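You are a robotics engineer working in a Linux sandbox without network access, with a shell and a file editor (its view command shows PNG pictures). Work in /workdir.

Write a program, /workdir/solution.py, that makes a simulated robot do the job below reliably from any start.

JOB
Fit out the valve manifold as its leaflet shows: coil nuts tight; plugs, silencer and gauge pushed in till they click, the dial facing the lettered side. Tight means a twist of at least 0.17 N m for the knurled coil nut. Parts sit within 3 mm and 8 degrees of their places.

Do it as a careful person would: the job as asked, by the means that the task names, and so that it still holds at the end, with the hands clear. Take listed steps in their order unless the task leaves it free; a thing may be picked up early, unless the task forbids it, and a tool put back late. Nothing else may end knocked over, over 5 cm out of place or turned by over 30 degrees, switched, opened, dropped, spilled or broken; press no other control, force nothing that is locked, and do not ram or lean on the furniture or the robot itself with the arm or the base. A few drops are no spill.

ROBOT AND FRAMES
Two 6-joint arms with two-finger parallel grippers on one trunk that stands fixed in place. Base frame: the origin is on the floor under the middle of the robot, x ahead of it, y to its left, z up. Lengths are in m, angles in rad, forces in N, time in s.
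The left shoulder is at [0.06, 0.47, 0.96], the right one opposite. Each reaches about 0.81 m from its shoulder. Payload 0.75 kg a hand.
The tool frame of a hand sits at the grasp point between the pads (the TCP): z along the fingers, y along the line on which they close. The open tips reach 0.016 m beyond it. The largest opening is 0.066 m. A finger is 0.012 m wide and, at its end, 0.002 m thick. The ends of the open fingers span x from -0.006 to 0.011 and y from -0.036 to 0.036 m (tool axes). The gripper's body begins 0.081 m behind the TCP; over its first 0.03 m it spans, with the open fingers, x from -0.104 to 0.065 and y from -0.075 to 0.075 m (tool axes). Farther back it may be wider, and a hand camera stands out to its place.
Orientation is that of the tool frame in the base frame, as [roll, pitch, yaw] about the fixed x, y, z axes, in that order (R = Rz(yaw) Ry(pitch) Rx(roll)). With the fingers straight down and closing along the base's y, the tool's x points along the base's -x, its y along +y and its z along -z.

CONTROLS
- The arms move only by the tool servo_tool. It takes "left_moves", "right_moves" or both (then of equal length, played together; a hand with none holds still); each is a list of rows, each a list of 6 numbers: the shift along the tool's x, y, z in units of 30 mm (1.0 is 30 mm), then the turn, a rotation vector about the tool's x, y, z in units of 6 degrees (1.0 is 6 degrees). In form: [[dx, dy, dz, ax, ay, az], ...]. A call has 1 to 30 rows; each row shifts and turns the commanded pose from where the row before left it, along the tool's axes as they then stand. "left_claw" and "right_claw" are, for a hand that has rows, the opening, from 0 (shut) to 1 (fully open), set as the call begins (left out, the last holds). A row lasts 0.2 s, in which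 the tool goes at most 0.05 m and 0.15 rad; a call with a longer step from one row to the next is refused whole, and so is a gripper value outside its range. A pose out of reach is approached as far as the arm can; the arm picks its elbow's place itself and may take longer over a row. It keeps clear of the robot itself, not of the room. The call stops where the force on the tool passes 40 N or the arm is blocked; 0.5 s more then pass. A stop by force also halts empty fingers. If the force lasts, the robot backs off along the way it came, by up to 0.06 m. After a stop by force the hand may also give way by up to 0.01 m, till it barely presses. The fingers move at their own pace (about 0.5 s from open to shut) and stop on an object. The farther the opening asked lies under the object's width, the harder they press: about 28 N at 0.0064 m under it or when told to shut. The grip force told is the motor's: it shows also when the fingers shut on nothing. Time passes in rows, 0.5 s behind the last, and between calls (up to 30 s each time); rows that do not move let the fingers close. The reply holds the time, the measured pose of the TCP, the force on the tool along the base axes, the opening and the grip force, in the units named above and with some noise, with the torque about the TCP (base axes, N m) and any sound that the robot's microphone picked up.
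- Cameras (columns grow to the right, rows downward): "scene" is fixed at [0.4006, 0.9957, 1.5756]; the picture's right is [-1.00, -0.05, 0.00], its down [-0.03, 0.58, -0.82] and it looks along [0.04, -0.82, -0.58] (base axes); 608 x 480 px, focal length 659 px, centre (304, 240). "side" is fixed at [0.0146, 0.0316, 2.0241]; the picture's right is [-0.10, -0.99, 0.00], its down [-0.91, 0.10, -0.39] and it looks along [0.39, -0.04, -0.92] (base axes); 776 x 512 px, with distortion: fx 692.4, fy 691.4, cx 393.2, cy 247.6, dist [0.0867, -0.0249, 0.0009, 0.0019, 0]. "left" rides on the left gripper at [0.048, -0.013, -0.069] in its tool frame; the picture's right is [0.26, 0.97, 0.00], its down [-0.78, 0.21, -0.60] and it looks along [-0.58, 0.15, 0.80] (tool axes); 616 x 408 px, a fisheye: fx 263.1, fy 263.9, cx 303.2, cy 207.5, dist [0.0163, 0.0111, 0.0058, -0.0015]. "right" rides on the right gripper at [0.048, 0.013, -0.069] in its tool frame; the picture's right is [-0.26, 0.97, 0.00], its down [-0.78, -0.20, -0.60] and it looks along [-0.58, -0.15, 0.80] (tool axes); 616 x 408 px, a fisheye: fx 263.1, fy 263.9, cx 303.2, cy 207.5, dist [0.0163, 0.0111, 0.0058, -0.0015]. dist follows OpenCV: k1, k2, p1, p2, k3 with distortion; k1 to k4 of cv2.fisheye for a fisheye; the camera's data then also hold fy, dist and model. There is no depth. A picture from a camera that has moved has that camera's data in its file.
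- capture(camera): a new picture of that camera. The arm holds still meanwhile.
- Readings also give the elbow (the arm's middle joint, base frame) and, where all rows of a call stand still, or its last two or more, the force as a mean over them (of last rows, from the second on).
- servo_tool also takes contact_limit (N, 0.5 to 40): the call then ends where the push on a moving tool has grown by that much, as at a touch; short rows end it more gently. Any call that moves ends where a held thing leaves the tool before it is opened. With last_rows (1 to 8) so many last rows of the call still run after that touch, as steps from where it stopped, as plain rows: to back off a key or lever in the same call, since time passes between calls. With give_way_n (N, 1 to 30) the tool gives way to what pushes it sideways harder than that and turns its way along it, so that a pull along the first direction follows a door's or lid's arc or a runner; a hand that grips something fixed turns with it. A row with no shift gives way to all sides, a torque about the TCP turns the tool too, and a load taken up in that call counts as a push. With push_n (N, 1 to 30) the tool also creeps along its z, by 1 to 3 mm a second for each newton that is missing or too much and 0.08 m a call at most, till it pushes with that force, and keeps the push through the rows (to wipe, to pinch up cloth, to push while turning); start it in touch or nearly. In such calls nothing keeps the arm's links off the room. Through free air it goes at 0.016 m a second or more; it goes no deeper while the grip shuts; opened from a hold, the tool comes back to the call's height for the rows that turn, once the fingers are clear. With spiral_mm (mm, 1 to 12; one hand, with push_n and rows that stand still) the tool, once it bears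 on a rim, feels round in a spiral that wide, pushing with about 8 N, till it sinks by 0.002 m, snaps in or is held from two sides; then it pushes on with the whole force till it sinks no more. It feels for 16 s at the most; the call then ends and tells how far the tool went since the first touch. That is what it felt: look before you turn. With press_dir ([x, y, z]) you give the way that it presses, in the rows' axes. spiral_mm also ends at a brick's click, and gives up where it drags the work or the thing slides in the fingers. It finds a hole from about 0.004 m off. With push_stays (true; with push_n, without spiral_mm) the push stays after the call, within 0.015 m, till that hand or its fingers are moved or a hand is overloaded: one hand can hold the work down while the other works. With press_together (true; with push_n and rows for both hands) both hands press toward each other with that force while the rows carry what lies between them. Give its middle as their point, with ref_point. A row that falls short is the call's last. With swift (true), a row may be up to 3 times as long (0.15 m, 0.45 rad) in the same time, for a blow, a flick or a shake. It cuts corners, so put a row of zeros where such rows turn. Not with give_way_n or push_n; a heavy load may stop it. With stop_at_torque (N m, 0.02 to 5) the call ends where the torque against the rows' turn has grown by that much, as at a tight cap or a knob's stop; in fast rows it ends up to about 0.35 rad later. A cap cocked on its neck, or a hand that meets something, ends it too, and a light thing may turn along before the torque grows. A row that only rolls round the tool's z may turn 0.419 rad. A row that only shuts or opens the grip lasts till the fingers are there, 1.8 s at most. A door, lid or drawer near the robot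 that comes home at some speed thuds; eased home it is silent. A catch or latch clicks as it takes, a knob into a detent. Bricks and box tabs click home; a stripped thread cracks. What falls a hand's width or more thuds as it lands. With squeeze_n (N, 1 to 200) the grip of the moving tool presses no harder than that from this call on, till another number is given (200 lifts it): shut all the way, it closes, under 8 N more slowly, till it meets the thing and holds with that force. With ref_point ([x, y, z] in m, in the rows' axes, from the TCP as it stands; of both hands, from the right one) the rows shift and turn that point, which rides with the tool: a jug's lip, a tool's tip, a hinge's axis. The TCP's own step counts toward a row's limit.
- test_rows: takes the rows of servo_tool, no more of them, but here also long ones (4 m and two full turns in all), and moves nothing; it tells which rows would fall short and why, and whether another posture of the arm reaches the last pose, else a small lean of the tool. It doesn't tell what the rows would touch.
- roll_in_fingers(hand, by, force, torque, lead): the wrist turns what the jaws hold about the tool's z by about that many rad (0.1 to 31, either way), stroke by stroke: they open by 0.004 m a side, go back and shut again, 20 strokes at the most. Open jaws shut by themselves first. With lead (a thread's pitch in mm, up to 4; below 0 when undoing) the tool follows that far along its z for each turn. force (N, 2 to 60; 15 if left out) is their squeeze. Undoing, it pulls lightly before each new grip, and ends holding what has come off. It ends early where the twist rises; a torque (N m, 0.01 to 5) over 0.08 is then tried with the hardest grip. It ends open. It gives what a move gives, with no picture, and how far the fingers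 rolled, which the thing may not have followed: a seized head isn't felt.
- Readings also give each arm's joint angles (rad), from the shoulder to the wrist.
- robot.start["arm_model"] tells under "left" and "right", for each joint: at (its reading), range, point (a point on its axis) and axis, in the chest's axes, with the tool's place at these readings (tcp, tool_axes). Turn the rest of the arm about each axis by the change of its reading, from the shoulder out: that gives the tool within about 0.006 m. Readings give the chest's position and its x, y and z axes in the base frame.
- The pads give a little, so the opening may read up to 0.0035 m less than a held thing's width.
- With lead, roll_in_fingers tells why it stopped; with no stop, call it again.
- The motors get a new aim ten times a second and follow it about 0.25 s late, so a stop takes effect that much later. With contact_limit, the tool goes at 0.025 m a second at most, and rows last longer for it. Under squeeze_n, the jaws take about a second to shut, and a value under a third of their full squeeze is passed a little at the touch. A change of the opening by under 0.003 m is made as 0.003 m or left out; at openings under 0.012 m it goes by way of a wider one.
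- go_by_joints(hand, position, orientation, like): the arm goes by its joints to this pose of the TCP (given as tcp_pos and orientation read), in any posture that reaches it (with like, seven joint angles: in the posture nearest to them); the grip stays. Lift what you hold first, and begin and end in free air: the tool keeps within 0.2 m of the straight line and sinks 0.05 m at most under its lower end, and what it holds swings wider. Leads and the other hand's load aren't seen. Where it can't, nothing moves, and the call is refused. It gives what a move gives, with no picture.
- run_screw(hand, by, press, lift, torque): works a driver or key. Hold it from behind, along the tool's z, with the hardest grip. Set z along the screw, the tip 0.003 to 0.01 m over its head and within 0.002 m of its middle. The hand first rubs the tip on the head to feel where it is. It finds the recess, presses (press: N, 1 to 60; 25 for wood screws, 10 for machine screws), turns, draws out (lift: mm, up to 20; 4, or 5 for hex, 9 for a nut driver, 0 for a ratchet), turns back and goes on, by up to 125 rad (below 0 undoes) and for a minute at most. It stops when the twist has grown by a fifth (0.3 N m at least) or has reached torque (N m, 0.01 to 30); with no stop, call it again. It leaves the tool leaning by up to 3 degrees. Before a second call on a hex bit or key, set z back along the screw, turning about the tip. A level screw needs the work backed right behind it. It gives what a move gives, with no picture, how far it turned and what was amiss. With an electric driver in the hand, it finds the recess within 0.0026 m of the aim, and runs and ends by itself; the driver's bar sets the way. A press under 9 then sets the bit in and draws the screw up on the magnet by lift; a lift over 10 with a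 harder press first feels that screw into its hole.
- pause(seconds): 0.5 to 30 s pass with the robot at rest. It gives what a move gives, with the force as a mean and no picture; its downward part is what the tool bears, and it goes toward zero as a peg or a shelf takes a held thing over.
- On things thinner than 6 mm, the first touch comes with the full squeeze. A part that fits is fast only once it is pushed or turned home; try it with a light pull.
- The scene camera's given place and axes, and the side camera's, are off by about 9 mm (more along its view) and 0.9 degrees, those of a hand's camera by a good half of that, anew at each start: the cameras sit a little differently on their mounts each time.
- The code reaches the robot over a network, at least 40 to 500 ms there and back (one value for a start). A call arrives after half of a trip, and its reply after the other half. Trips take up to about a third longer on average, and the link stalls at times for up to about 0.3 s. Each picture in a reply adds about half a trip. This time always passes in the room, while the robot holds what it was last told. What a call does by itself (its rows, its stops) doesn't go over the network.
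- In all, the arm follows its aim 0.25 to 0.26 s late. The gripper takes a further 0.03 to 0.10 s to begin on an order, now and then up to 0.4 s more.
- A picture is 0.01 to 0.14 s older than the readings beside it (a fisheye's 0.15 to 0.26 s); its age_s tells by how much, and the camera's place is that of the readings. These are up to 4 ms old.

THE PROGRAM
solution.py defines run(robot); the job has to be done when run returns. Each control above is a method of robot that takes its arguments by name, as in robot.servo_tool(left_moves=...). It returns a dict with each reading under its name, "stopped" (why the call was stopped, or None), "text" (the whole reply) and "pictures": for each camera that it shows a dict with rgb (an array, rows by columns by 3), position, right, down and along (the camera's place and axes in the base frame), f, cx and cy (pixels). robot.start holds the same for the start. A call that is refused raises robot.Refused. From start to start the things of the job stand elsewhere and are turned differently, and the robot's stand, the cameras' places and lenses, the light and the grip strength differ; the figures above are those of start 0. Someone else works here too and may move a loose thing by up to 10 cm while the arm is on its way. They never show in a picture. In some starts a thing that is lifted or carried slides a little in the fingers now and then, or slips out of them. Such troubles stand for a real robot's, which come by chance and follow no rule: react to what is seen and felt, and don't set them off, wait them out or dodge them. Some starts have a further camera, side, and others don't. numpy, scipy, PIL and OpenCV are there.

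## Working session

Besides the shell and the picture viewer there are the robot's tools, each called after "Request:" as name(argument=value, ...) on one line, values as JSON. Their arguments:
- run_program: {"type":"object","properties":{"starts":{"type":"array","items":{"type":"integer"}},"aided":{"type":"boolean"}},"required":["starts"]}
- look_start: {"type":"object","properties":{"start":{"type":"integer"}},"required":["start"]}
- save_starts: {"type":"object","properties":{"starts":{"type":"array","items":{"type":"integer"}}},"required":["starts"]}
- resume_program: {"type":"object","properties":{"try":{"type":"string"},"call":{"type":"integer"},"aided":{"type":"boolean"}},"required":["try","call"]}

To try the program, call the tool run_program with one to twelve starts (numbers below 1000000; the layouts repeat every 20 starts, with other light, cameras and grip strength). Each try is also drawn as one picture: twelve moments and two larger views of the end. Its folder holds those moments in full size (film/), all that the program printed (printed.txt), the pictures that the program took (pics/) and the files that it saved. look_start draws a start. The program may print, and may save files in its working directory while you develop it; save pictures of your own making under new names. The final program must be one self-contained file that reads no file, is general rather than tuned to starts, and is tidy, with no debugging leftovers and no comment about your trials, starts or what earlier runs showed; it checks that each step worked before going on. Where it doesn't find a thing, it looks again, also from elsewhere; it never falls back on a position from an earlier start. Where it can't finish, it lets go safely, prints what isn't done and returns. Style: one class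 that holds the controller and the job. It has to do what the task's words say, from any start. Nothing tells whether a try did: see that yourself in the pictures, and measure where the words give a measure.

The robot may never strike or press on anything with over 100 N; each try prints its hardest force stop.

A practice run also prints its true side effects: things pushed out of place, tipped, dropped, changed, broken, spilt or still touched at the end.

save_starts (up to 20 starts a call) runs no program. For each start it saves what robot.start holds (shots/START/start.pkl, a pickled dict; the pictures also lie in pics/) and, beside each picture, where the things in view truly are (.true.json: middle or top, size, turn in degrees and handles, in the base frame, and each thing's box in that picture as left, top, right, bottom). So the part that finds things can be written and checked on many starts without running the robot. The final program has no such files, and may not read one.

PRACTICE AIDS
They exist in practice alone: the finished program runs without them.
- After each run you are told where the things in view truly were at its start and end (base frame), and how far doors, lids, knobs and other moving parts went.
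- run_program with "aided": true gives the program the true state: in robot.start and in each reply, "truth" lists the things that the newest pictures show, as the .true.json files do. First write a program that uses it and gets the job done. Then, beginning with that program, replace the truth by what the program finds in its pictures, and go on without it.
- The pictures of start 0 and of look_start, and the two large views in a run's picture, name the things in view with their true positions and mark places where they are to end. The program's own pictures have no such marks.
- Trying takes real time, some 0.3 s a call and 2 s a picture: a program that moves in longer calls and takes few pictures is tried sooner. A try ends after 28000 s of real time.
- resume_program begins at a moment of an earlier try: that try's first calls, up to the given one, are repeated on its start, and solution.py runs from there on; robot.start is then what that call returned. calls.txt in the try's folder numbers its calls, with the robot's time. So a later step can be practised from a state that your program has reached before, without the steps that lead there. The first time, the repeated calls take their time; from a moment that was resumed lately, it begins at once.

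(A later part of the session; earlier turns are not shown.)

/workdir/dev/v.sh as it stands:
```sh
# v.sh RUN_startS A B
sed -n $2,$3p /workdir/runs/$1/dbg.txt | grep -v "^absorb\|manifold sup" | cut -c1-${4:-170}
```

Request:
run_program(starts=[79,80,81,82,83,84,85,86,87,88,89,90])

```text
start 79: the program ran to its end; ended at 1056 s after 467 calls; force stops 3, the hardest at 45 N; side effects: none; picture: runs/045_start79/film.png
truly, at the start (base frame, m): solenoid coil middle [0.572, 0.267, 0.766], turned -20.0 degrees; solenoid coil middle [0.577, 0.193, 0.766], turned -98.0 degrees; solenoid coil middle [0.571, 0.121, 0.766], turned -170.0 degrees; knurled coil nut middle [0.49, 0.26, 0.755], turned -90.0 degrees; knurled coil nut middle [0.49, 0.194, 0.755], turned -90.0 degrees; knurled coil nut middle [0.49, 0.128, 0.755], turned -90.0 degrees; pressure gauge middle [0.59, -0.21, 0.787], turned -90.0 degrees; blanking plug middle [0.52, -0.21, 0.772], turned -90.0 degrees; blanking plug middle [0.52, -0.29, 0.772], turned -90.0 degrees; bronze silencer middle [0.59, -0.29, 0.78], turned -90.0 degrees; valve kit board middle [0.52, -0.03, 0.754], turned -90.0 degrees; valve manifold middle [0.55, -0.03, 0.79], turned -90.0 degrees
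truly, at the end (base frame, m): solenoid coil middle [0.578, 0.023, 0.806], turned -91.0 degrees; solenoid coil middle [0.577, -0.033, 0.806], turned -91.0 degrees; solenoid coil middle [0.575, -0.09, 0.806], turned -91.0 degrees; knurled coil nut middle [0.571, 0.023, 0.832], turned -103.0 degrees; knurled coil nut middle [0.569, -0.033, 0.832], turned -15.0 degrees; knurled coil nut middle [0.568, -0.089, 0.832], turned 21.0 degrees; pressure gauge middle [0.519, 0.034, 0.82], turned -91.0 degrees; blanking plug middle [0.518, -0.014, 0.805], turned -77.0 degrees; blanking plug middle [0.517, -0.056, 0.805], turned -59.0 degrees; bronze silencer middle [0.516, -0.098, 0.813], turned -74.0 degrees; sliding jaw middle [0.61, 0.478, 0.751], turned 92.0 degrees; fixed jaw middle [0.61, 0.542, 0.751], turned 92.0 degrees; clamping knob middle [0.697, 0.458, 0.758], turned -90.0 degrees; aluminium billet middle [0.701, 0.54, 0.757], turned 2.0 degrees

start 80: the program ran to its end; ended at 918 s after 425 calls; force stops 0; side effects: none; picture: runs/045_start80/film.png
truly, at the start (base frame, m): solenoid coil middle [0.572, 0.267, 0.766], turned -20.0 degrees; solenoid coil middle [0.577, 0.193, 0.766], turned -98.0 degrees; solenoid coil middle [0.571, 0.121, 0.766], turned -170.0 degrees; knurled coil nut middle [0.49, 0.26, 0.755], turned -90.0 degrees; knurled coil nut middle [0.49, 0.194, 0.755], turned -90.0 degrees; knurled coil nut middle [0.49, 0.128, 0.755], turned -90.0 degrees; pressure gauge middle [0.59, -0.21, 0.787], turned -90.0 degrees; blanking plug middle [0.52, -0.21, 0.772], turned -90.0 degrees; blanking plug middle [0.52, -0.29, 0.772], turned -90.0 degrees; bronze silencer middle [0.59, -0.29, 0.78], turned -90.0 degrees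; valve kit board middle [0.52, -0.03, 0.754], turned -90.0 degrees; valve manifold middle [0.55, -0.03, 0.79], turned -90.0 degrees; fixed jaw middle [0.61, 0.898, 0.751], turned -92.0 degrees; fixed jaw middle [0.61, 0.542, 0.751], turned 92.0 degrees
truly, at the end (base frame, m): solenoid coil middle [0.583, 0.022, 0.806], turned -91.0 degrees; solenoid coil middle [0.582, -0.034, 0.806], turned -91.0 degrees; solenoid coil middle [0.581, -0.09, 0.806], turned -91.0 degrees; knurled coil nut middle [0.576, 0.022, 0.832], turned -134.0 degrees; knurled coil nut middle [0.575, -0.034, 0.832], turned -9.0 degrees; knurled coil nut middle [0.574, -0.09, 0.832], turned 21.0 degrees; pressure gauge middle [0.524, 0.033, 0.82], turned -91.0 degrees; blanking plug middle [0.523, -0.015, 0.805], turned -79.0 degrees; blanking plug middle [0.523, -0.057, 0.805], turned -61.0 degrees; bronze silencer middle [0.522, -0.099, 0.813], turned -75.0 degrees; sliding jaw middle [0.61, 0.478, 0.751], turned 92.0 degrees; fixed jaw middle [0.61, 0.542, 0.751], turned 92.0 degrees; clamping knob middle [0.697, 0.458, 0.758], turned -90.0 degrees; aluminium billet middle [0.701, 0.54, 0.757], turned 2.0 degrees

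start 81: the program ran to its end; ended at 933 s after 447 calls; force stops 1, the hardest at 40 N; side effects: none; picture: runs/045_start81/film.png
truly, at the start (base frame, m): solenoid coil middle [0.572, 0.267, 0.766], turned -20.0 degrees; solenoid coil middle [0.577, 0.193, 0.766], turned -98.0 degrees; solenoid coil middle [0.571, 0.121, 0.766], turned -170.0 degrees; knurled coil nut middle [0.49, 0.26, 0.755], turned -90.0 degrees; knurled coil nut middle [0.49, 0.194, 0.755], turned -90.0 degrees; knurled coil nut middle [0.49, 0.128, 0.755], turned -90.0 degrees; pressure gauge middle [0.59, -0.21, 0.787], turned -90.0 degrees; blanking plug middle [0.52, -0.21, 0.772], turned -90.0 degrees; blanking plug middle [0.52, -0.29, 0.772], turned -90.0 degrees; bronze silencer middle [0.59, -0.29, 0.78], turned -90.0 degrees; valve manifold middle [0.55, -0.03, 0.79], turned -90.0 degrees; valve kit board middle [0.52, -0.03, 0.754], turned -90.0 degrees; sliding jaw middle [0.61, 0.478, 0.751], turned 92.0 degrees
truly, at the end (base frame, m): solenoid coil middle [0.557, 0.015, 0.806], turned -91.0 degrees; solenoid coil middle [0.557, -0.041, 0.806], turned -91.0 degrees; solenoid coil middle [0.557, -0.098, 0.806], turned -91.0 degrees; knurled coil nut middle [0.55, 0.015, 0.832], turned -132.0 degrees; knurled coil nut middle [0.55, -0.041, 0.832], turned -10.0 degrees; knurled coil nut middle [0.55, -0.097, 0.832], turned 28.0 degrees; pressure gauge middle [0.498, 0.025, 0.82], turned -90.0 degrees; blanking plug middle [0.498, -0.023, 0.805], turned -73.0 degrees; blanking plug middle [0.498, -0.065, 0.805], turned -58.0 degrees; bronze silencer middle [0.498, -0.107, 0.813], turned -72.0 degrees; sliding jaw middle [0.61, 0.478, 0.751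], turned 92.0 degrees; fixed jaw middle [0.61, 0.542, 0.751], turned 92.0 degrees; clamping knob middle [0.697, 0.458, 0.758], turned -90.0 degrees; aluminium billet middle [0.701, 0.54, 0.757], turned 2.0 degrees

start 82: the program ran to its end; ended at 1056 s after 486 calls; force stops 1, the hardest at 40 N; side effects: none; picture: runs/045_start82/film.png
truly, at the start (base frame, m): solenoid coil middle [0.572, 0.267, 0.766], turned -20.0 degrees; solenoid coil middle [0.577, 0.193, 0.766], turned -98.0 degrees; solenoid coil middle [0.571, 0.121, 0.766], turned -170.0 degrees; knurled coil nut middle [0.49, 0.26, 0.755], turned -90.0 degrees; knurled coil nut middle [0.49, 0.194, 0.755], turned -90.0 degrees; knurled coil nut middle [0.49, 0.128, 0.755], turned -90.0 degrees; pressure gauge middle [0.59, -0.21, 0.787], turned -90.0 degrees; blanking plug middle [0.52, -0.21, 0.772], turned -90.0 degrees; blanking plug middle [0.52, -0.29, 0.772], turned -90.0 degrees; bronze silencer middle [0.59, -0.29, 0.78], turned -90.0 degrees; valve kit board middle [0.52, -0.03, 0.754], turned -90.0 degrees; valve manifold middle [0.55, -0.03, 0.79], turned -90.0 degrees; fixed jaw middle [0.61, 0.898, 0.751], turned -92.0 degrees; fixed jaw middle [0.61, 0.542, 0.751], turned 92.0 degrees
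truly, at the end (base frame, m): solenoid coil middle [0.578, 0.025, 0.806], turned -89.0 degrees; solenoid coil middle [0.579, -0.031, 0.806], turned -88.0 degrees; solenoid coil middle [0.58, -0.087, 0.806], turned -89.0 degrees; knurled coil nut middle [0.571, 0.025, 0.832], turned -102.0 degrees; knurled coil nut middle [0.572, -0.031, 0.832], turned -21.0 degrees; knurled coil nut middle [0.572, -0.087, 0.832], turned 13.0 degrees; pressure gauge middle [0.519, 0.034, 0.82], turned -89.0 degrees; blanking plug middle [0.52, -0.014, 0.805], turned -60.0 degrees; blanking plug middle [0.52, -0.056, 0.805], turned -76.0 degrees; bronze silencer middle [0.52, -0.098, 0.813], turned -73.0 degrees; sliding jaw middle [0.61, 0.478, 0.751], turned 92.0 degrees; fixed jaw middle [0.61, 0.542, 0.751], turned 92.0 degrees; clamping knob middle [0.697, 0.458, 0.758], turned -90.0 degrees; aluminium billet middle [0.701, 0.54, 0.757], turned 2.0 degrees

start 83: the program ran to its end; ended at 908 s after 430 calls; force stops 0; side effects: none; picture: runs/045_start83/film.png
truly, at the start (base frame, m): solenoid coil middle [0.572, 0.267, 0.766], turned -20.0 degrees; solenoid coil middle [0.577, 0.193, 0.766], turned -98.0 degrees; solenoid coil middle [0.571, 0.121, 0.766], turned -170.0 degrees; knurled coil nut middle [0.49, 0.26, 0.755], turned -90.0 degrees; knurled coil nut middle [0.49, 0.194, 0.755], turned -90.0 degrees; knurled coil nut middle [0.49, 0.128, 0.755], turned -90.0 degrees; pressure gauge middle [0.59, -0.21, 0.787], turned -90.0 degrees; blanking plug middle [0.52, -0.21, 0.772], turned -90.0 degrees; blanking plug middle [0.52, -0.29, 0.772], turned -90.0 degrees; bronze silencer middle [0.59, -0.29, 0.78], turned -90.0 degrees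; valve kit board middle [0.52, -0.03, 0.754], turned -90.0 degrees; valve manifold middle [0.55, -0.03, 0.79], turned -90.0 degrees
truly, at the end (base frame, m): solenoid coil middle [0.584, 0.026, 0.806], turned -91.0 degrees; solenoid coil middle [0.583, -0.03, 0.806], turned -91.0 degrees; solenoid coil middle [0.582, -0.086, 0.806], turned -91.0 degrees; knurled coil nut middle [0.577, 0.026, 0.832], turned -115.0 degrees; knurled coil nut middle [0.576, -0.03, 0.832], turned -19.0 degrees; knurled coil nut middle [0.575, -0.086, 0.832], turned 24.0 degrees; pressure gauge middle [0.525, 0.037, 0.82], turned -90.0 degrees; blanking plug middle [0.524, -0.011, 0.805], turned -75.0 degrees; blanking plug middle [0.523, -0.053, 0.805], turned -59.0 degrees; bronze silencer middle [0.523, -0.095, 0.813], turned -72.0 degrees; sliding jaw middle [0.61, 0.478, 0.751], turned 92.0 degrees; fixed jaw middle [0.61, 0.542, 0.751], turned 92.0 degrees; clamping knob middle [0.697, 0.458, 0.758], turned -90.0 degrees; aluminium billet middle [0.701, 0.54, 0.757], turned 2.0 degrees

start 84: the program ran to its end; ended at 834 s after 429 calls; force stops 1, the hardest at 46 N; side effects: none; picture: runs/045_start84/film.png
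truly, at the start (base frame, m): solenoid coil middle [0.572, 0.267, 0.766], turned -20.0 degrees; solenoid coil middle [0.577, 0.193, 0.766], turned -98.0 degrees; solenoid coil middle [0.571, 0.121, 0.766], turned -170.0 degrees; knurled coil nut middle [0.49, 0.26, 0.755], turned -90.0 degrees; knurled coil nut middle [0.49, 0.194, 0.755], turned -90.0 degrees; knurled coil nut middle [0.49, 0.128, 0.755], turned -90.0 degrees; pressure gauge middle [0.59, -0.21, 0.787], turned -90.0 degrees; blanking plug middle [0.52, -0.21, 0.772], turned -90.0 degrees; blanking plug middle [0.52, -0.29, 0.772], turned -90.0 degrees; bronze silencer middle [0.59, -0.29, 0.78], turned -90.0 degrees; valve kit board middle [0.52, -0.03, 0.754], turned -90.0 degrees; valve manifold middle [0.55, -0.03, 0.79], turned -90.0 degrees
truly, at the end (base frame, m): solenoid coil middle [0.58, 0.021, 0.806], turned -91.0 degrees; solenoid coil middle [0.579, -0.035, 0.806], turned -91.0 degrees; solenoid coil middle [0.578, -0.091, 0.806], turned -92.0 degrees; knurled coil nut middle [0.574, 0.022, 0.832], turned -124.0 degrees; knurled coil nut middle [0.572, -0.034, 0.832], turned -12.0 degrees; knurled coil nut middle [0.571, -0.09, 0.832], turned 25.0 degrees; pressure gauge middle [0.522, 0.033, 0.82], turned -92.0 degrees; blanking plug middle [0.521, -0.015, 0.805], turned -77.0 degrees; blanking plug middle [0.52, -0.057, 0.805], turned -81.0 degrees; bronze silencer middle [0.518, -0.099, 0.813], turned -72.0 degrees; sliding jaw middle [0.61, 0.478, 0.751], turned 92.0 degrees; fixed jaw middle [0.61, 0.542, 0.751], turned 92.0 degrees; clamping knob middle [0.697, 0.458, 0.758], turned -90.0 degrees; aluminium billet middle [0.701, 0.54, 0.757], turned 2.0 degrees

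start 85: the program ran to its end; ended at 1672 s after 744 calls; force stops 13, the hardest at 55 N; side effects: none; picture: runs/045_start85/film.png
truly, at the start (base frame, m): solenoid coil middle [0.572, 0.267, 0.766], turned -20.0 degrees; solenoid coil middle [0.577, 0.193, 0.766], turned -98.0 degrees; solenoid coil middle [0.571, 0.121, 0.766], turned -170.0 degrees; knurled coil nut middle [0.49, 0.26, 0.755], turned -90.0 degrees; knurled coil nut middle [0.49, 0.194, 0.755], turned -90.0 degrees; knurled coil nut middle [0.49, 0.128, 0.755], turned -90.0 degrees; pressure gauge middle [0.59, -0.21, 0.787], turned -90.0 degrees; blanking plug middle [0.52, -0.21, 0.772], turned -90.0 degrees; blanking plug middle [0.52, -0.29, 0.772], turned -90.0 degrees; bronze silencer middle [0.59, -0.29, 0.78], turned -90.0 degrees; valve manifold middle [0.55, -0.03, 0.79], turned -90.0 degrees; valve kit board middle [0.52, -0.03, 0.754], turned -90.0 degrees
truly, at the end (base frame, m): solenoid coil middle [0.576, 0.025, 0.806], turned -89.0 degrees; solenoid coil middle [0.578, -0.03, 0.806], turned -90.0 degrees; solenoid coil middle [0.579, -0.086, 0.806], turned -89.0 degrees; knurled coil nut middle [0.57, 0.026, 0.832], turned -115.0 degrees; knurled coil nut middle [0.572, -0.086, 0.832], turned -22.0 degrees; knurled coil nut middle [0.571, -0.03, 0.832], turned 160.0 degrees; pressure gauge middle [0.518, 0.035, 0.82], turned -89.0 degrees; blanking plug middle [0.518, -0.013, 0.805], turned -74.0 degrees; blanking plug middle [0.519, -0.055, 0.805], turned -127.0 degrees; bronze silencer middle [0.52, -0.097, 0.813], turned -91.0 degrees; sliding jaw middle [0.61, 0.478, 0.751], turned 92.0 degrees; fixed jaw middle [0.61, 0.542, 0.751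], turned 92.0 degrees; clamping knob middle [0.697, 0.458, 0.758], turned -90.0 degrees; aluminium billet middle [0.701, 0.54, 0.757], turned 2.0 degrees

start 86: the program ran to its end; ended at 903 s after 399 calls; force stops 0; side effects: none; picture: runs/045_start86/film.png
truly, at the start (base frame, m): solenoid coil middle [0.572, 0.267, 0.766], turned -20.0 degrees; solenoid coil middle [0.577, 0.193, 0.766], turned -98.0 degrees; solenoid coil middle [0.571, 0.121, 0.766], turned -170.0 degrees; knurled coil nut middle [0.49, 0.26, 0.755], turned -90.0 degrees; knurled coil nut middle [0.49, 0.194, 0.755], turned -90.0 degrees; knurled coil nut middle [0.49, 0.128, 0.755], turned -90.0 degrees; pressure gauge middle [0.59, -0.21, 0.787], turned -90.0 degrees; blanking plug middle [0.52, -0.21, 0.772], turned -90.0 degrees; blanking plug middle [0.52, -0.29, 0.772], turned -90.0 degrees; bronze silencer middle [0.59, -0.29, 0.78], turned -90.0 degrees; valve manifold middle [0.55, -0.03, 0.79], turned -90.0 degrees; valve kit board middle [0.52, -0.03, 0.754], turned -90.0 degrees
truly, at the end (base frame, m): solenoid coil middle [0.584, 0.023, 0.806], turned -90.0 degrees; solenoid coil middle [0.584, -0.033, 0.806], turned -90.0 degrees; solenoid coil middle [0.584, -0.089, 0.806], turned -90.0 degrees; knurled coil nut middle [0.577, 0.023, 0.832], turned -109.0 degrees; knurled coil nut middle [0.577, -0.033, 0.832], turned -23.0 degrees; knurled coil nut middle [0.576, -0.089, 0.832], turned 26.0 degrees; pressure gauge middle [0.525, 0.034, 0.82], turned -91.0 degrees; blanking plug middle [0.525, -0.014, 0.805], turned -74.0 degrees; blanking plug middle [0.525, -0.056, 0.805], turned -59.0 degrees; bronze silencer middle [0.524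, -0.098, 0.813], turned -89.0 degrees; sliding jaw middle [0.61, 0.478, 0.751], turned 92.0 degrees; fixed jaw middle [0.61, 0.542, 0.751], turned 92.0 degrees; clamping knob middle [0.697, 0.458, 0.758], turned -90.0 degrees; aluminium billet middle [0.701, 0.54, 0.757], turned 2.0 degrees

start 87: the program ran to its end; ended at 967 s after 462 calls; force stops 0; side effects: none; picture: runs/045_start87/film.png
truly, at the start (base frame, m): solenoid coil middle [0.572, 0.267, 0.766], turned -20.0 degrees; solenoid coil middle [0.577, 0.193, 0.766], turned -98.0 degrees; solenoid coil middle [0.571, 0.121, 0.766], turned -170.0 degrees; knurled coil nut middle [0.49, 0.26, 0.755], turned -90.0 degrees; knurled coil nut middle [0.49, 0.194, 0.755], turned -90.0 degrees; knurled coil nut middle [0.49, 0.128, 0.755], turned -90.0 degrees; pressure gauge middle [0.59, -0.21, 0.787], turned -90.0 degrees; blanking plug middle [0.52, -0.21, 0.772], turned -90.0 degrees; blanking plug middle [0.52, -0.29, 0.772], turned -90.0 degrees; bronze silencer middle [0.59, -0.29, 0.78], turned -90.0 degrees; valve manifold middle [0.55, -0.03, 0.79], turned -90.0 degrees
truly, at the end (base frame, m): solenoid coil middle [0.575, 0.024, 0.806], turned -89.0 degrees; solenoid coil middle [0.575, -0.033, 0.806], turned -89.0 degrees; solenoid coil middle [0.576, -0.089, 0.806], turned -89.0 degrees; knurled coil nut middle [0.567, 0.024, 0.832], turned -116.0 degrees; knurled coil nut middle [0.568, -0.032, 0.832], turned -18.0 degrees; knurled coil nut middle [0.569, -0.088, 0.832], turned 30.0 degrees; pressure gauge middle [0.515, 0.033, 0.82], turned -89.0 degrees; blanking plug middle [0.516, -0.015, 0.805], turned -59.0 degrees; blanking plug middle [0.516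, -0.057, 0.805], turned -60.0 degrees; bronze silencer middle [0.517, -0.099, 0.813], turned -56.0 degrees; sliding jaw middle [0.61, 0.478, 0.751], turned 92.0 degrees; fixed jaw middle [0.61, 0.542, 0.751], turned 92.0 degrees; clamping knob middle [0.697, 0.458, 0.758], turned -90.0 degrees; aluminium billet middle [0.701, 0.54, 0.757], turned 2.0 degrees

start 88: the program ran to its end; ended at 959 s after 472 calls; force stops 0; side effects: none; picture: runs/045_start88/film.png
truly, at the start (base frame, m): solenoid coil middle [0.572, 0.267, 0.766], turned -20.0 degrees; solenoid coil middle [0.577, 0.193, 0.766], turned -98.0 degrees; solenoid coil middle [0.571, 0.121, 0.766], turned -170.0 degrees; knurled coil nut middle [0.49, 0.26, 0.755], turned -90.0 degrees; knurled coil nut middle [0.49, 0.194, 0.755], turned -90.0 degrees; knurled coil nut middle [0.49, 0.128, 0.755], turned -90.0 degrees; pressure gauge middle [0.59, -0.21, 0.787], turned -90.0 degrees; blanking plug middle [0.52, -0.21, 0.772], turned -90.0 degrees; blanking plug middle [0.52, -0.29, 0.772], turned -90.0 degrees; bronze silencer middle [0.59, -0.29, 0.78], turned -90.0 degrees; fixed jaw middle [0.61, 0.542, 0.751], turned 92.0 degrees; fixed jaw middle [0.61, 0.898, 0.751], turned -92.0 degrees
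truly, at the end (base frame, m): solenoid coil middle [0.582, 0.021, 0.806], turned -92.0 degrees; solenoid coil middle [0.58, -0.035, 0.806], turned -91.0 degrees; solenoid coil middle [0.579, -0.091, 0.806], turned -92.0 degrees; knurled coil nut middle [0.575, 0.021, 0.832], turned -119.0 degrees; knurled coil nut middle [0.573, -0.035, 0.832], turned -39.0 degrees; knurled coil nut middle [0.572, -0.091, 0.832], turned 27.0 degrees; pressure gauge middle [0.523, 0.033, 0.82], turned -92.0 degrees; blanking plug middle [0.522, -0.015, 0.805], turned -78.0 degrees; blanking plug middle [0.521, -0.057, 0.805], turned -61.0 degrees; bronze silencer middle [0.519, -0.099, 0.813], turned -73.0 degrees; sliding jaw middle [0.61, 0.478, 0.751], turned 92.0 degrees; fixed jaw middle [0.61, 0.542, 0.751], turned 92.0 degrees; clamping knob middle [0.697, 0.458, 0.758], turned -90.0 degrees; aluminium billet middle [0.701, 0.54, 0.757], turned 2.0 degrees

start 89: the program ran to its end; ended at 859 s after 429 calls; force stops 1, the hardest at 40 N; side effects: none; picture: runs/045_start89/film.png
truly, at the start (base frame, m): solenoid coil middle [0.572, 0.267, 0.766], turned -20.0 degrees; solenoid coil middle [0.577, 0.193, 0.766], turned -98.0 degrees; solenoid coil middle [0.571, 0.121, 0.766], turned -170.0 degrees; knurled coil nut middle [0.49, 0.26, 0.755], turned -90.0 degrees; knurled coil nut middle [0.49, 0.194, 0.755], turned -90.0 degrees; knurled coil nut middle [0.49, 0.128, 0.755], turned -90.0 degrees; pressure gauge middle [0.59, -0.21, 0.787], turned -90.0 degrees; blanking plug middle [0.52, -0.21, 0.772], turned -90.0 degrees; blanking plug middle [0.52, -0.29, 0.772], turned -90.0 degrees; bronze silencer middle [0.59, -0.29, 0.78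], turned -90.0 degrees; valve kit board middle [0.52, -0.03, 0.754], turned -90.0 degrees; valve manifold middle [0.55, -0.03, 0.79], turned -90.0 degrees
truly, at the end (base frame, m): solenoid coil middle [0.576, 0.02, 0.806], turned -91.0 degrees; solenoid coil middle [0.576, -0.036, 0.806], turned -91.0 degrees; solenoid coil middle [0.574, -0.092, 0.806], turned -91.0 degrees; knurled coil nut middle [0.57, 0.02, 0.832], turned -115.0 degrees; knurled coil nut middle [0.569, -0.036, 0.832], turned -22.0 degrees; knurled coil nut middle [0.568, -0.092, 0.832], turned 27.0 degrees; pressure gauge middle [0.518, 0.031, 0.82], turned -91.0 degrees; blanking plug middle [0.517, -0.017, 0.805], turned -63.0 degrees; blanking plug middle [0.516, -0.059, 0.805], turned -75.0 degrees; bronze silencer middle [0.515, -0.101, 0.813], turned -75.0 degrees; sliding jaw middle [0.61, 0.478, 0.751], turned 92.0 degrees; fixed jaw middle [0.61, 0.542, 0.751], turned 92.0 degrees; clamping knob middle [0.697, 0.458, 0.758], turned -90.0 degrees; aluminium billet middle [0.701, 0.54, 0.757], turned 2.0 degrees

start 90: the program ran to its end; ended at 939 s after 446 calls; force stops 0; side effects: none; picture: runs/045_start90/film.png
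truly, at the start (base frame, m): solenoid coil middle [0.572, 0.267, 0.766], turned -20.0 degrees; solenoid coil middle [0.577, 0.193, 0.766], turned -98.0 degrees; solenoid coil middle [0.571, 0.121, 0.766], turned -170.0 degrees; knurled coil nut middle [0.49, 0.26, 0.755], turned -90.0 degrees; knurled coil nut middle [0.49, 0.194, 0.755], turned -90.0 degrees; knurled coil nut middle [0.49, 0.128, 0.755], turned -90.0 degrees; pressure gauge middle [0.59, -0.21, 0.787], turned -90.0 degrees; blanking plug middle [0.52, -0.21, 0.772], turned -90.0 degrees; blanking plug middle [0.52, -0.29, 0.772], turned -90.0 degrees; bronze silencer middle [0.59, -0.29, 0.78], turned -90.0 degrees; valve manifold middle [0.55, -0.03, 0.79], turned -90.0 degrees; valve kit board middle [0.52, -0.03, 0.754], turned -90.0 degrees; sliding jaw middle [0.61, 0.478, 0.751], turned 92.0 degrees
truly, at the end (base frame, m): solenoid coil middle [0.548, 0.018, 0.806], turned -90.0 degrees; solenoid coil middle [0.549, -0.039, 0.806], turned -90.0 degrees; solenoid coil middle [0.548, -0.094, 0.806], turned -89.0 degrees; knurled coil nut middle [0.542, 0.018, 0.832], turned -137.0 degrees; knurled coil nut middle [0.542, -0.038, 0.832], turned 11.0 degrees; knurled coil nut middle [0.541, -0.094, 0.832], turned 14.0 degrees; pressure gauge middle [0.49, 0.028, 0.82], turned -90.0 degrees; blanking plug middle [0.49, -0.02, 0.805], turned -77.0 degrees; blanking plug middle [0.489, -0.062, 0.805], turned -60.0 degrees; bronze silencer middle [0.489, -0.104, 0.813], turned -88.0 degrees; sliding jaw middle [0.61, 0.478, 0.751], turned 92.0 degrees; fixed jaw middle [0.61, 0.542, 0.751], turned 92.0 degrees; clamping knob middle [0.697, 0.458, 0.758], turned -90.0 degrees; aluminium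 billet middle [0.701, 0.54, 0.757], turned 2.0 degrees
```

```bash
cd /workdir/dev; cat tr.sh; sh tr.sh 045 14; for s in 79 80 81 82 83 84 85 86 87 88 89 90; do echo -n "$s snaps $(grep -c 'heard: snap' ../runs/045_start$s/dbg.txt) "; grep -o "heard: .*" ../runs/045_start$s/dbg.txt | grep -v snap | tr '\n' ' '; echo; done
```

```text
# troubles of a batch of runs
for d in /workdir/runs/$1*; do echo "== $(basename $d) $(grep -h VARIANT $d/dbg.txt | head -1) snaps $(grep -c 'heard: snap' $d/dbg.txt) stops $(grep -c 'passed its limit' $d/dbg.txt)"; grep -n "^DROP\|^FAILED\|ROUGH\|^fitting\|^putting\|^clearing\|^survey\|^finding\|Given\|Not done\|Error\|heard: [^s]" $d/dbg.txt | sed 's/ #\([0-9]*\)\[\([0-9]*\).*heard/ #\1 heard/' | cut -c1-110 | head -${2:-14}; done
== 045_start79  snaps 4 stops 5
892:putting the manifold back: the manifold is not to be seen
== 045_start80  snaps 4 stops 0
458:fitting the coil nut 3: the coil nut slipped out of the fingers
478:fitting the coil nut 3: the coil nut slipped out of the fingers
== 045_start81  snaps 4 stops 2
402:fitting the coil nut 2: the coil nut slipped out of the fingers
424:fitting the coil nut 2: the coil nut slipped out of the fingers
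== 045_start82  snaps 4 stops 2
192:fitting the coil 2: the coil isn't where it was
== 045_start83  snaps 4 stops 0
== 045_start84  snaps 4 stops 1
== 045_start85  snaps 4 stops 26
303:fitting the coil nut 1: the coil nut isn't on its thread
333:plan False ROUGH 27.17 [-0.   -0.   -0.01 -0.37 -0.05 -3.12] [0.4  0.08 0.8 ] 178 -> [0.43 0.25 0.76] 178
956:fitting the plug in port B: the plug doesn't go on
1011:fitting the plug in port B: the right arm was stopped: stopped in row 4 (right hand): the force on the to
1023:fitting the plug in port B: the right arm was stopped: stopped in row 3 (right hand): the force on the to
1035:fitting the plug in port B: the right arm was stopped: stopped in row 3 (right hand): the force on the to
1045:fitting the plug in port B: the right arm was stopped: stopped in row 4 (right hand): the force on the to
1057:fitting the plug in port B: the right arm was stopped: stopped in row 4 (right hand): the force on the to
1069:fitting the plug in port B: the right arm was stopped: stopped in row 4 (right hand): the force on the to
1081:fitting the plug in port B: the right arm was stopped: stopped in row 4 (right hand): the force on the to
1091:fitting the plug in port B: the right arm was stopped: stopped in row 4 (right hand): the force on the to
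1103:fitting the plug in port B: the right arm was stopped: stopped in row 4 (right hand): the force on the to
1115:fitting the plug in port B: the right arm was stopped: stopped in row 3 (right hand): the force on the to
1127:fitting the plug in port B: the right arm was stopped: stopped in row 3 (right hand): the force on the to
== 045_start86  snaps 4 stops 0
== 045_start87  snaps 4 stops 0
== 045_start88  snaps 4 stops 0
192:fitting the coil 2: the coil isn't where it was
537:fitting the coil nut 3: the coil nut isn't on its thread
== 045_start89  snaps 4 stops 2
== 045_start90  snaps 4 stops 0
188:fitting the coil 2: the coil isn't where it was
307:fitting the coil nut 1: the coil nut slipped out of the fingers
79 snaps 4 
80 snaps 4 
81 snaps 4 
82 snaps 4 
83 snaps 4 
84 snaps 4 
85 snaps 4 
86 snaps 4 
87 snaps 4 
88 snaps 4 
89 snaps 4 
90 snaps 4 
```

```bash
cd /workdir/dev; grep -n "force on the tool passed\|passed 40\|blocked\|force on the tool reached" ../runs/045_start*/dbg.txt | cut -c8-210 | head -30; grep -ho "stopped[^;]*" ../runs/045_start*/dbg.txt | sed 's/row [0-9]*//' | cut -c1-70 | sort | uniq -c
```

```text
/045_start79/dbg.txt:570: #311[728] l servo 7  p [390.4  41.7 806.4] F [-2  3  1] w 14.1 g 27 Tz 0.07 stopped in row 3 (left hand): the force on the tool passed its limit at 40 N (the readings
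/045_start79/dbg.txt:571: #311[728] r servo 7  p [ 393.6 -107.2  808.6] F [ -6 -10   2] w 0.0 g 19 Tz 0.08 stopped in row 3 (left hand): the force on the tool passed its limit at 40 N (the readings
/045_start79/dbg.txt:704: #375[861] r servo 10 push_n=30.00 p [398.8 -85.4 819.5] F [-1 -1  1] w 12.2 g 27 Tz -0.01 stopped in row 10 (right hand): the force on the tool passed its limit at 45 N (the rea
/045_start79/dbg.txt:835: #431[983] l servo 7  p [395.6 -33.2 782.6] F [ 1  0 -1] w 23.7 g 0 Tz -0.17 stopped in row 4 (right hand): the force on the tool passed its limit at 40 N (the reading
/045_start79/dbg.txt:836: #431[983] r servo 7  p [ 422.2 -143.   784.9] F [ 6  4 -2] w 21.5 g 1 Tz -0.03 stopped in row 4 (right hand): the force on the tool passed its limit at 40 N (the reading
/045_start81/dbg.txt:823: #422[888] l servo 7  p [393.6 -24.8 781.4] F [ 4 -8 -1] w 23.8 g 0 Tz 0.01 stopped in row 3 (right hand): the force on the tool passed its limit at 40 N (the reading
/045_start81/dbg.txt:824: #422[888] r servo 7  p [ 415.4 -137.6  781.2] F [ 5  4 -1] w 25.2 g 0 Tz -0.01 stopped in row 3 (right hand): the force on the tool passed its limit at 40 N (the reading
/045_start82/dbg.txt:626: #331[744] l servo 7  p [392.5  31.1 802.5] F [0 0 4] w 12.6 g 30 Tz 0.25 stopped in row 6 (left hand): the force on the tool passed its limit at 40 N (the readings
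/045_start82/dbg.txt:627: #331[744] r servo 7  p [ 393.  -113.8  804. ] F [ -4 -10   1] w 0.0 g 21 Tz 0.14 stopped in row 6 (left hand): the force on the tool passed its limit at 40 N (the readings
/045_start84/dbg.txt:658: #347[675] r servo 10 push_n=28.00 p [395.4 -44.7 816.4] F [2 1 5] w 12.1 g 33 Tz -0.01 stopped in row 9 (right hand): the force on the tool passed its limit at 46 N (the reading
/045_start85/dbg.txt:1010: #510[1154] r servo 4  p [ 429.5 -319.5  767.2] F [0 0 8] w 27.7 g 0 Tz -0.09 stopped in row 4 (right hand): the force on the tool passed its limit at 42 N (the reading
/045_start85/dbg.txt:1011:fitting the plug in port B: the right arm was stopped: stopped in row 4 (right hand): the force on the tool passed its limit at 42 N (the readings are from after the stop); the 
/045_start85/dbg.txt:1022: #518[1174] r servo 4  p [ 427.8 -319.5  767.2] F [2 1 6] w 27.4 g 0 Tz -0.07 stopped in row 3 (right hand): the force on the tool passed its limit at 40 N (the reading
/045_start85/dbg.txt:1023:fitting the plug in port B: the right arm was stopped: stopped in row 3 (right hand): the force on the tool passed its limit at 40 N (the readings are from after the stop); the 
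/045_start85/dbg.txt:1034: #526[1193] r servo 4  p [ 429.3 -320.2  767.2] F [2 1 5] w 28.4 g 0 Tz -0.03 stopped in row 3 (right hand): the force on the tool passed its limit at 40 N (the reading
/045_start85/dbg.txt:1035:fitting the plug in port B: the right arm was stopped: stopped in row 3 (right hand): the force on the tool passed its limit at 40 N (the readings are from after the stop); the 
/045_start85/dbg.txt:1044: #533[1211] r servo 4  p [ 428.8 -319.2  767.2] F [2 1 3] w 28.4 g 0 Tz -0.05 stopped in row 4 (right hand): the force on the tool passed its limit at 40 N (the reading
/045_start85/dbg.txt:1045:fitting the plug in port B: the right arm was stopped: stopped in row 4 (right hand): the force on the tool passed its limit at 40 N (the readings are from after the stop); the 
/045_start85/dbg.txt:1056: #541[1234] r servo 4  p [ 429.6 -318.6  767.3] F [2 1 5] w 28.4 g 0 Tz 0.00 stopped in row 4 (right hand): the force on the tool passed its limit at 40 N (the reading
/045_start85/dbg.txt:1057:fitting the plug in port B: the right arm was stopped: stopped in row 4 (right hand): the force on the tool passed its limit at 40 N (the readings are from after the stop); the 
/045_start85/dbg.txt:1068: #549[1255] r servo 4  p [ 430.6 -318.1  767. ] F [1 0 6] w 28.1 g 0 Tz -0.02 stopped in row 4 (right hand): the force on the tool passed its limit at 43 N (the reading
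/045_start85/dbg.txt:1069:fitting the plug in port B: the right arm was stopped: stopped in row 4 (right hand): the force on the tool passed its limit at 43 N (the readings are from after the stop); the 
/045_start85/dbg.txt:1080: #557[1275] r servo 4  p [ 429.7 -319.8  767.2] F [0 0 5] w 28.4 g 0 Tz -0.07 stopped in row 4 (right hand): the force on the tool passed its limit at 40 N (the reading
/045_start85/dbg.txt:1081:fitting the plug in port B: the right arm was stopped: stopped in row 4 (right hand): the force on the tool passed its limit at 40 N (the readings are from after the stop); the 
/045_start85/dbg.txt:1090: #564[1294] r servo 4  p [ 429.1 -319.8  767. ] F [2 2 5] w 28.1 g 0 Tz -0.06 stopped in row 4 (right hand): the force on the tool passed its limit at 40 N (the reading
/045_start85/dbg.txt:1091:fitting the plug in port B: the right arm was stopped: stopped in row 4 (right hand): the force on the tool passed its limit at 40 N (the readings are from after the stop); the 
/045_start85/dbg.txt:1102: #572[1318] r servo 4  p [ 429.8 -318.6  767.2] F [-1  0  4] w 28.1 g 1 Tz -0.04 stopped in row 4 (right hand): the force on the tool passed its limit at 51 N (the reading
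/045_start85/dbg.txt:1103:fitting the plug in port B: the right arm was stopped: stopped in row 4 (right hand): the force on the tool passed its limit at 51 N (the readings are from after the stop); the 
/045_start85/dbg.txt:1114: #580[1340] r servo 4  p [ 428.9 -319.5  767.2] F [0 0 5] w 28.1 g 0 Tz -0.03 stopped in row 3 (right hand): the force on the tool passed its limit at 55 N (the reading
/045_start85/dbg.txt:1115:fitting the plug in port B: the right arm was stopped: stopped in row 3 (right hand): the force on the tool passed its limit at 55 N (the readings are from after the stop); the 
      4 stopped in  (left hand): the force on the tool passed its limit at 40 
     12 stopped in  (left hand): the held thing left the tool
     75 stopped in  (left hand): the torque grew by the amount asked
     30 stopped in  (right hand): it sank and bears again, or is held from two
     31 stopped in  (right hand): the force on the tool changed by as much as 
     14 stopped in  (right hand): the force on the tool passed its limit at 40
      1 stopped in  (right hand): the force on the tool passed its limit at 42
      1 stopped in  (right hand): the force on the tool passed its limit at 43
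      2 stopped in  (right hand): the force on the tool passed its limit at 45
      1 stopped in  (right hand): the force on the tool passed its limit at 46
      1 stopped in  (right hand): the force on the tool passed its limit at 51
      1 stopped in  (right hand): the force on the tool passed its limit at 55
     18 stopped in  (right hand): the held thing left the tool
     13 stopped: stopped in  (right hand): the force on the tool passed its li
```

```bash
cd /workdir/dev; sh v.sh 045_start85 880 1035 165 | grep -v "held change\|pick miss"
```

```text
   at [-3.09 -0.49 21.94]
fit136 held plug sup 0.45 0.9 60 [394.5  -88.8  826.47] [ 3.97 -8.2  46.74]
   line [-2.96 -0.27 20.99]
 #459[1036] r servo 2  p [398.9 -82.7 840.6] F [ -9 -10   0] w 14.5 g 33 Tz -0.03 
   at [ 0.28  3.47 20.45]
fit138 held plug sup 0.46 0.89 60 [397.86 -85.16 825.93] [ 4.61 -8.29 46.8 ]
   line [ 0.31  3.17 20.3 ]
 #461[1038] r servo 3  p [396.2 -88.7 832.2] F [2 3 4] w 14.5 g 33 Tz -0.04 
   at [-2.51 -3.22 11.89]
fit140 held plug sup 0.44 0.9 59 [395.02 -91.42 817.44] [ 3.52 -7.19 46.98]
   line [-2.39 -3.03 12.2 ]
 #463[1041] r servo 3  p [400.1 -84.6 837. ] F [ -9 -10   2] w 14.5 g 33 Tz 0.01 
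   at [ 1.76  1.35 17.02]
fit142 held plug sup 0.46 0.9 60 [399.12 -87.21 822.39] [ 4.27 -8.71 46.89]
   line [ 1.58  1.32 16.72]
 #465[1043] r servo 2  p [399.  -85.8 834.7] F [ 8  9 -3] w 14.5 g 33 Tz -0.01 
   at [ 0.42  0.16 14.42]
 #466[1044] r servo 3  p [398.6 -86.9 828.9] F [ 2  2 11] w 14.5 g 34 Tz -0.05 
   at [ 0.05 -0.9   8.65]
 #467[1045] r servo 3  p [400.  -84.9 828.8] F [-6 -8 12] w 14.5 g 33 Tz 0.00 
   at [1.54 1.1  8.57]
 #468[1059] r servo 10 push_n=25.00 spiral_mm=3.50 p [401.4 -77.6 819.9] F [-1 -2  4] w 14.5 g 33 Tz -0.02 stopped in row 10 (right hand): it sank and bears again, o
 #469[1060] r servo 5  p [402.4 -76.4 866.4] F [ 1  0 -6] w 14.5 g 33 Tz 0.03 
 #470[1062] r servo 4  p [398.5 -86.5 873.2] F [1 1 4] w 14.5 g 33 Tz 0.01 
fit144 held plug sup 0.06 0.65 63 [396.24 -89.37 846.95] [ 0.02 -0.51 47.05]
   line [-0.09 -0.27 54.24]
 #472[1066] r servo 9  p [396.4 -88.4 840.7] F [-6 -6  2] w 14.5 g 33 Tz -0.04 
   at [-2.61 -2.48 21.71]
fit146 held plug sup 0.19 0.71 66 [393.92 -91.17 818.2 ] [ 0.31 -0.29 46.83]
   line [-2.36 -2.54 21.03]
 #474[1068] r servo 2  p [401.6 -84.4 841.8] F [ -8 -10   2] w 14.5 g 33 Tz 0.02 
   at [ 3.33  1.78 22.18]
fit148 held plug sup 0.08 0.66 56 [399.52 -87.11 815.43] [-0.3   0.19 47.06]
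   line [ 3.29  1.55 21.7 ]
 #476[1071] r servo 3  p [400.5 -84.  836. ] F [0 0 4] w 14.5 g 33 Tz 0.01 
   at [ 1.91  1.99 15.93]
fit150 held plug sup 0.25 0.63 69 [397.09 -87.29 809.84] [ 0.32 -0.21 46.42]
   line [ 1.88  2.22 15.98]
 #478[1072] r servo 2  p [399.6 -86.4 834. ] F [ 9 10 -3] w 14.5 g 33 Tz 0.04 
   at [ 1.02 -0.43 13.97]
 #479[1074] r servo 3  p [396.  -86.7 826.9] F [ 0 -1  3] w 14.5 g 33 Tz 0.01 
   at [-2.69 -0.81  6.89]
 #480[1075] r servo 3  p [396.7 -84.  822.9] F [-6 -5  3] w 14.5 g 33 Tz -0.01 
   at [-1.96  2.23  2.83]
 #481[1078] r servo 10 push_n=28.00 p [403.4 -77.1 819.7] F [-5 -4 28] w 14.5 g 33 Tz -0.03 
 #482[1078] r servo 6 contact_limit=1.00 p [403.4 -76.8 819.8] F [0 1 0] w 14.5 g 33 Tz 0.01 stopped in row 2 (right hand): the force on the tool changed by as much 
   felt [ 5.51 10.33 -0.23]
 #483[1081] r servo 10 push_n=30.00 p [409.3 -70.2 812.5] F [-13 -13  36] w 14.5 g 33 Tz -0.13 
 #484[1082] r servo 6 contact_limit=1.00 p [408.7 -70.3 812.5] F [1 0 2] w 14.5 g 33 Tz -0.07 stopped in row 1 (right hand): the force on the tool changed by as much
   felt [11.47 17.65 -7.43]
 #485[1084] r servo 7  p [399.9 -85.5 824.5] F [ 2  2 -6] w 14.5 g 33 Tz -0.02 
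   at [1.5  0.64 4.44]
fitting the plug in port B: the plug doesn't go on
 #486[1086] r servo 5  p [399.6 -86.6 871.9] F [ 1  1 -6] w 14.5 g 33 Tz 0.01 
 #487[1091] r servo 16  p [ 429.  -313.6  805.8] F [2 2 4] w 14.5 g 32 Tz -0.02 
fit152 held plug sup 0.22 0.74 63 [ 433.01 -312.62  780.62] [ 0.43 -2.59 16.2 ]
 #489[1095] r servo 9  p [ 424.5 -315.9  777.1] F [2 0 5] w 14.5 g 33 Tz 0.02 
   at [-1.76 -0.65 -1.74]
 #490[1096] r servo 2 claw=0.46 p [ 424.3 -315.9  776.9] F [1 0 0] w 30.4 g 0 Tz -0.01 
 #491[1098] r servo 5  p [ 421.4 -317.   814.9] F [ 2  0 -8] w 30.4 g 0 Tz -0.06 
fit154 seated plug sup 0.0  0 [398.49 -85.62 808.03] [12.    0.21  1.99]
SEATED plug in port B [ 0.  0. 11. 12. -0. -0.]
   reverse False
 #493[1103] r servo 15 claw=1.00 p [369.9 -88.7 877.9] F [-1 -2  3] w 65.3 g 0 Tz -0.05 
fit156 seated plug sup 0.0 0.0 107 [397.95 -84.84 802.3 ] [17.75 11.61  3.35]
SEATED plug in port B [-1.58  3.27  5.29 17.96 11.89  0.88]
   reverse False
 #495[1108] r servo 14 claw=1.00 p [ 379.4 -107.5  876.9] F [0 1 4] w 65.3 g 0 Tz 0.02 
fit158 seated plug sup 0.0 0.0 107 [398.51 -86.68 802.47] [-21.17  -3.74   1.66]
SEATED plug in port B [ -0.34  -2.65   6.19 -21.21  -3.19  -0.6 ]
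   reverse False
 #497[1115] r servo 20 claw=1.00 p [379.3 -62.1 877.1] F [1 2 4] w 65.3 g 0 Tz -0.10 
fit160 seated plug sup 0.0 0.0 102 [393.91 -92.52 816.96] [-13.33  11.14   1.95]
SEATED plug in port B [ -3.17  -2.74  19.   -12.77  12.25  -0.21]
   reverse False
 #499[1123] r servo 30 claw=1.00 p [ 402.9 -116.4  876.9] F [2 1 4] w 65.3 g 0 Tz 0.10 
fit162 seated plug sup 0.05 0.14 93 [389.63 -78.36 811.38] [13.54  7.82  1.44]
SEATED plug in port B [-6.58  1.83 15.21 14.21  7.06 -0.65]
   reverse False
 #501[1129] r servo 13 claw=1.00 p [ 343.5 -347.9  934.6] F [8 4 0] w 65.3 g 0 Tz 0.03 
spot plug [ 413.02 -322.68  762.96] 0.2 0.45 0.89 105
 #503[1134] r servo 9 claw=1.00 p [ 429.8 -319.6  823.7] F [1 0 4] w 65.3 g 0 Tz -0.07 
spot plug [ 419.18 -320.18  764.85] 0.29 0.36 0.82 78
spot plug [731.6   19.16 765.51] 0.01 0.29 0.94 120
fit163 plug sup 0.91 1.0 149 [ 418.5  -320.99  750.27] [-14.05  93.41  12.95]
spot plug [ 418.5  -320.99  750.27] 94.18 0.91 1.0 149
plan False  75.46 [-0.01  0.    0.01  0.    1.57 -0.  ] [ 0.42 -0.32  0.75] 94 -> [ 0.42 -0.31  0.75] 90
 #505[1148] r servo 11 claw=0.42 p [ 428.2 -318.9  793.9] F [0 1 4] w 27.4 g 0 Tz 0.04 
fit164 plug sup 0.88 0.99 148 [ 417.66 -322.01  751.42] [-13.93  93.96  12.73]
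 #507[1151] r servo 9  p [ 429.5 -319.6  767.1] F [-3 -1 21] w 27.7 g 0 Tz -0.02 
fit165 plug sup 0.79 0.98 147 [ 417.56 -322.    753.21] [-13.86  94.08  12.34]
 #509[1153] r servo 4  p [ 429.6 -319.6  767. ] F [-6 -4 28] w 27.7 g 0 Tz 0.03 
 #510[1154] r servo 4  p [ 429.5 -319.5  767.2] F [0 0 8] w 27.7 g 0 Tz -0.09 stopped in row 4 (right hand): the force on the tool passed its limit at 42 N (the read
fitting the plug in port B: the right arm was stopped: stopped in row 4 (right hand): the force on the tool passed its limit at 42 N (the readings are from after the
 #511[1155] r servo 2 claw=0.66 p [ 429.2 -317.9  767.4] F [-3 -1  0] w 43.6 g 0 Tz -0.06 
 #512[1157] r servo 5  p [ 429.4 -319.1  811.7] F [ 0  1 -7] w 43.6 g 0 Tz -0.01 
plan False  75.64 [-0.01  0.    0.01  0.    1.57 -0.  ] [ 0.42 -0.32  0.75] 95 -> [ 0.42 -0.31  0.75] 90
 #513[1167] r servo 9 claw=0.42 p [ 429.4 -319.7  800. ] F [2 1 5] w 27.4 g 0 Tz 0.01 
fit166 plug sup 0.89 1.0 149 [ 417.42 -322.1   751.7 ] [-13.84  94.7   12.61]
 #515[1170] r servo 10  p [ 427.4 -319.5  767.1] F [-2 -1 18] w 27.7 g 0 Tz -0.06 
fit167 plug sup 0.81 0.98 147 [ 417.5  -321.78  753.32] [-13.65  94.79  12.15]
 #517[1172] r servo 4  p [ 428.  -319.5  766.9] F [-24 -10  30] w 27.7 g 1 Tz -0.15 
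 #518[1174] r servo 4  p [ 427.8 -319.5  767.2] F [2 1 6] w 27.4 g 0 Tz -0.07 stopped in row 3 (right hand): the force on the tool passed its limit at 40 N (the read
fitting the plug in port B: the right arm was stopped: stopped in row 3 (right hand): the force on the tool passed its limit at 40 N (the readings are from after the
 #519[1175] r servo 2 claw=0.66 p [ 427.  -317.4  767.4] F [-2  1  1] w 43.2 g 0 Tz -0.04 
 #520[1177] r servo 5  p [ 428.2 -318.2  811.1] F [ 0  0 -7] w 43.6 g 0 Tz -0.02 
plan False  75.82 [-0.01 -0.    0.01  0.    1.57 -0.  ] [ 0.42 -0.32  0.75] 96 -> [ 0.42 -0.31  0.75] 90
 #521[1187] r servo 9 claw=0.42 p [ 429.3 -319.2  801.3] F [1 0 4] w 28.4 g 0 Tz -0.02 
fit168 plug sup 0.86 0.99 150 [ 417.64 -322.29  751.63] [-13.83  94.77  12.52]
 #523[1190] r servo 10  p [ 428.8 -320.5  767. ] F [-1 -1 25] w 28.4 g 0 Tz -0.05 
fit169 plug sup 0.78 0.99 146 [ 417.69 -321.96  753.44] [-13.81  96.4   11.88]
 #525[1192] r servo 4  p [ 429.3 -320.3  767.1] F [-18  -9  26] w 28.7 g 1 Tz -0.05 
 #526[1193] r servo 4  p [ 429.3 -320.2  767.2] F [2 1 5] w 28.4 g 0 Tz -0.03 stopped in row 3 (right hand): the force on the tool passed its limit at 40 N (the read
fitting the plug in port B: the right arm was stopped: stopped in row 3 (right hand): the force on the tool passed its limit at 40 N (the readings are from after the
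```

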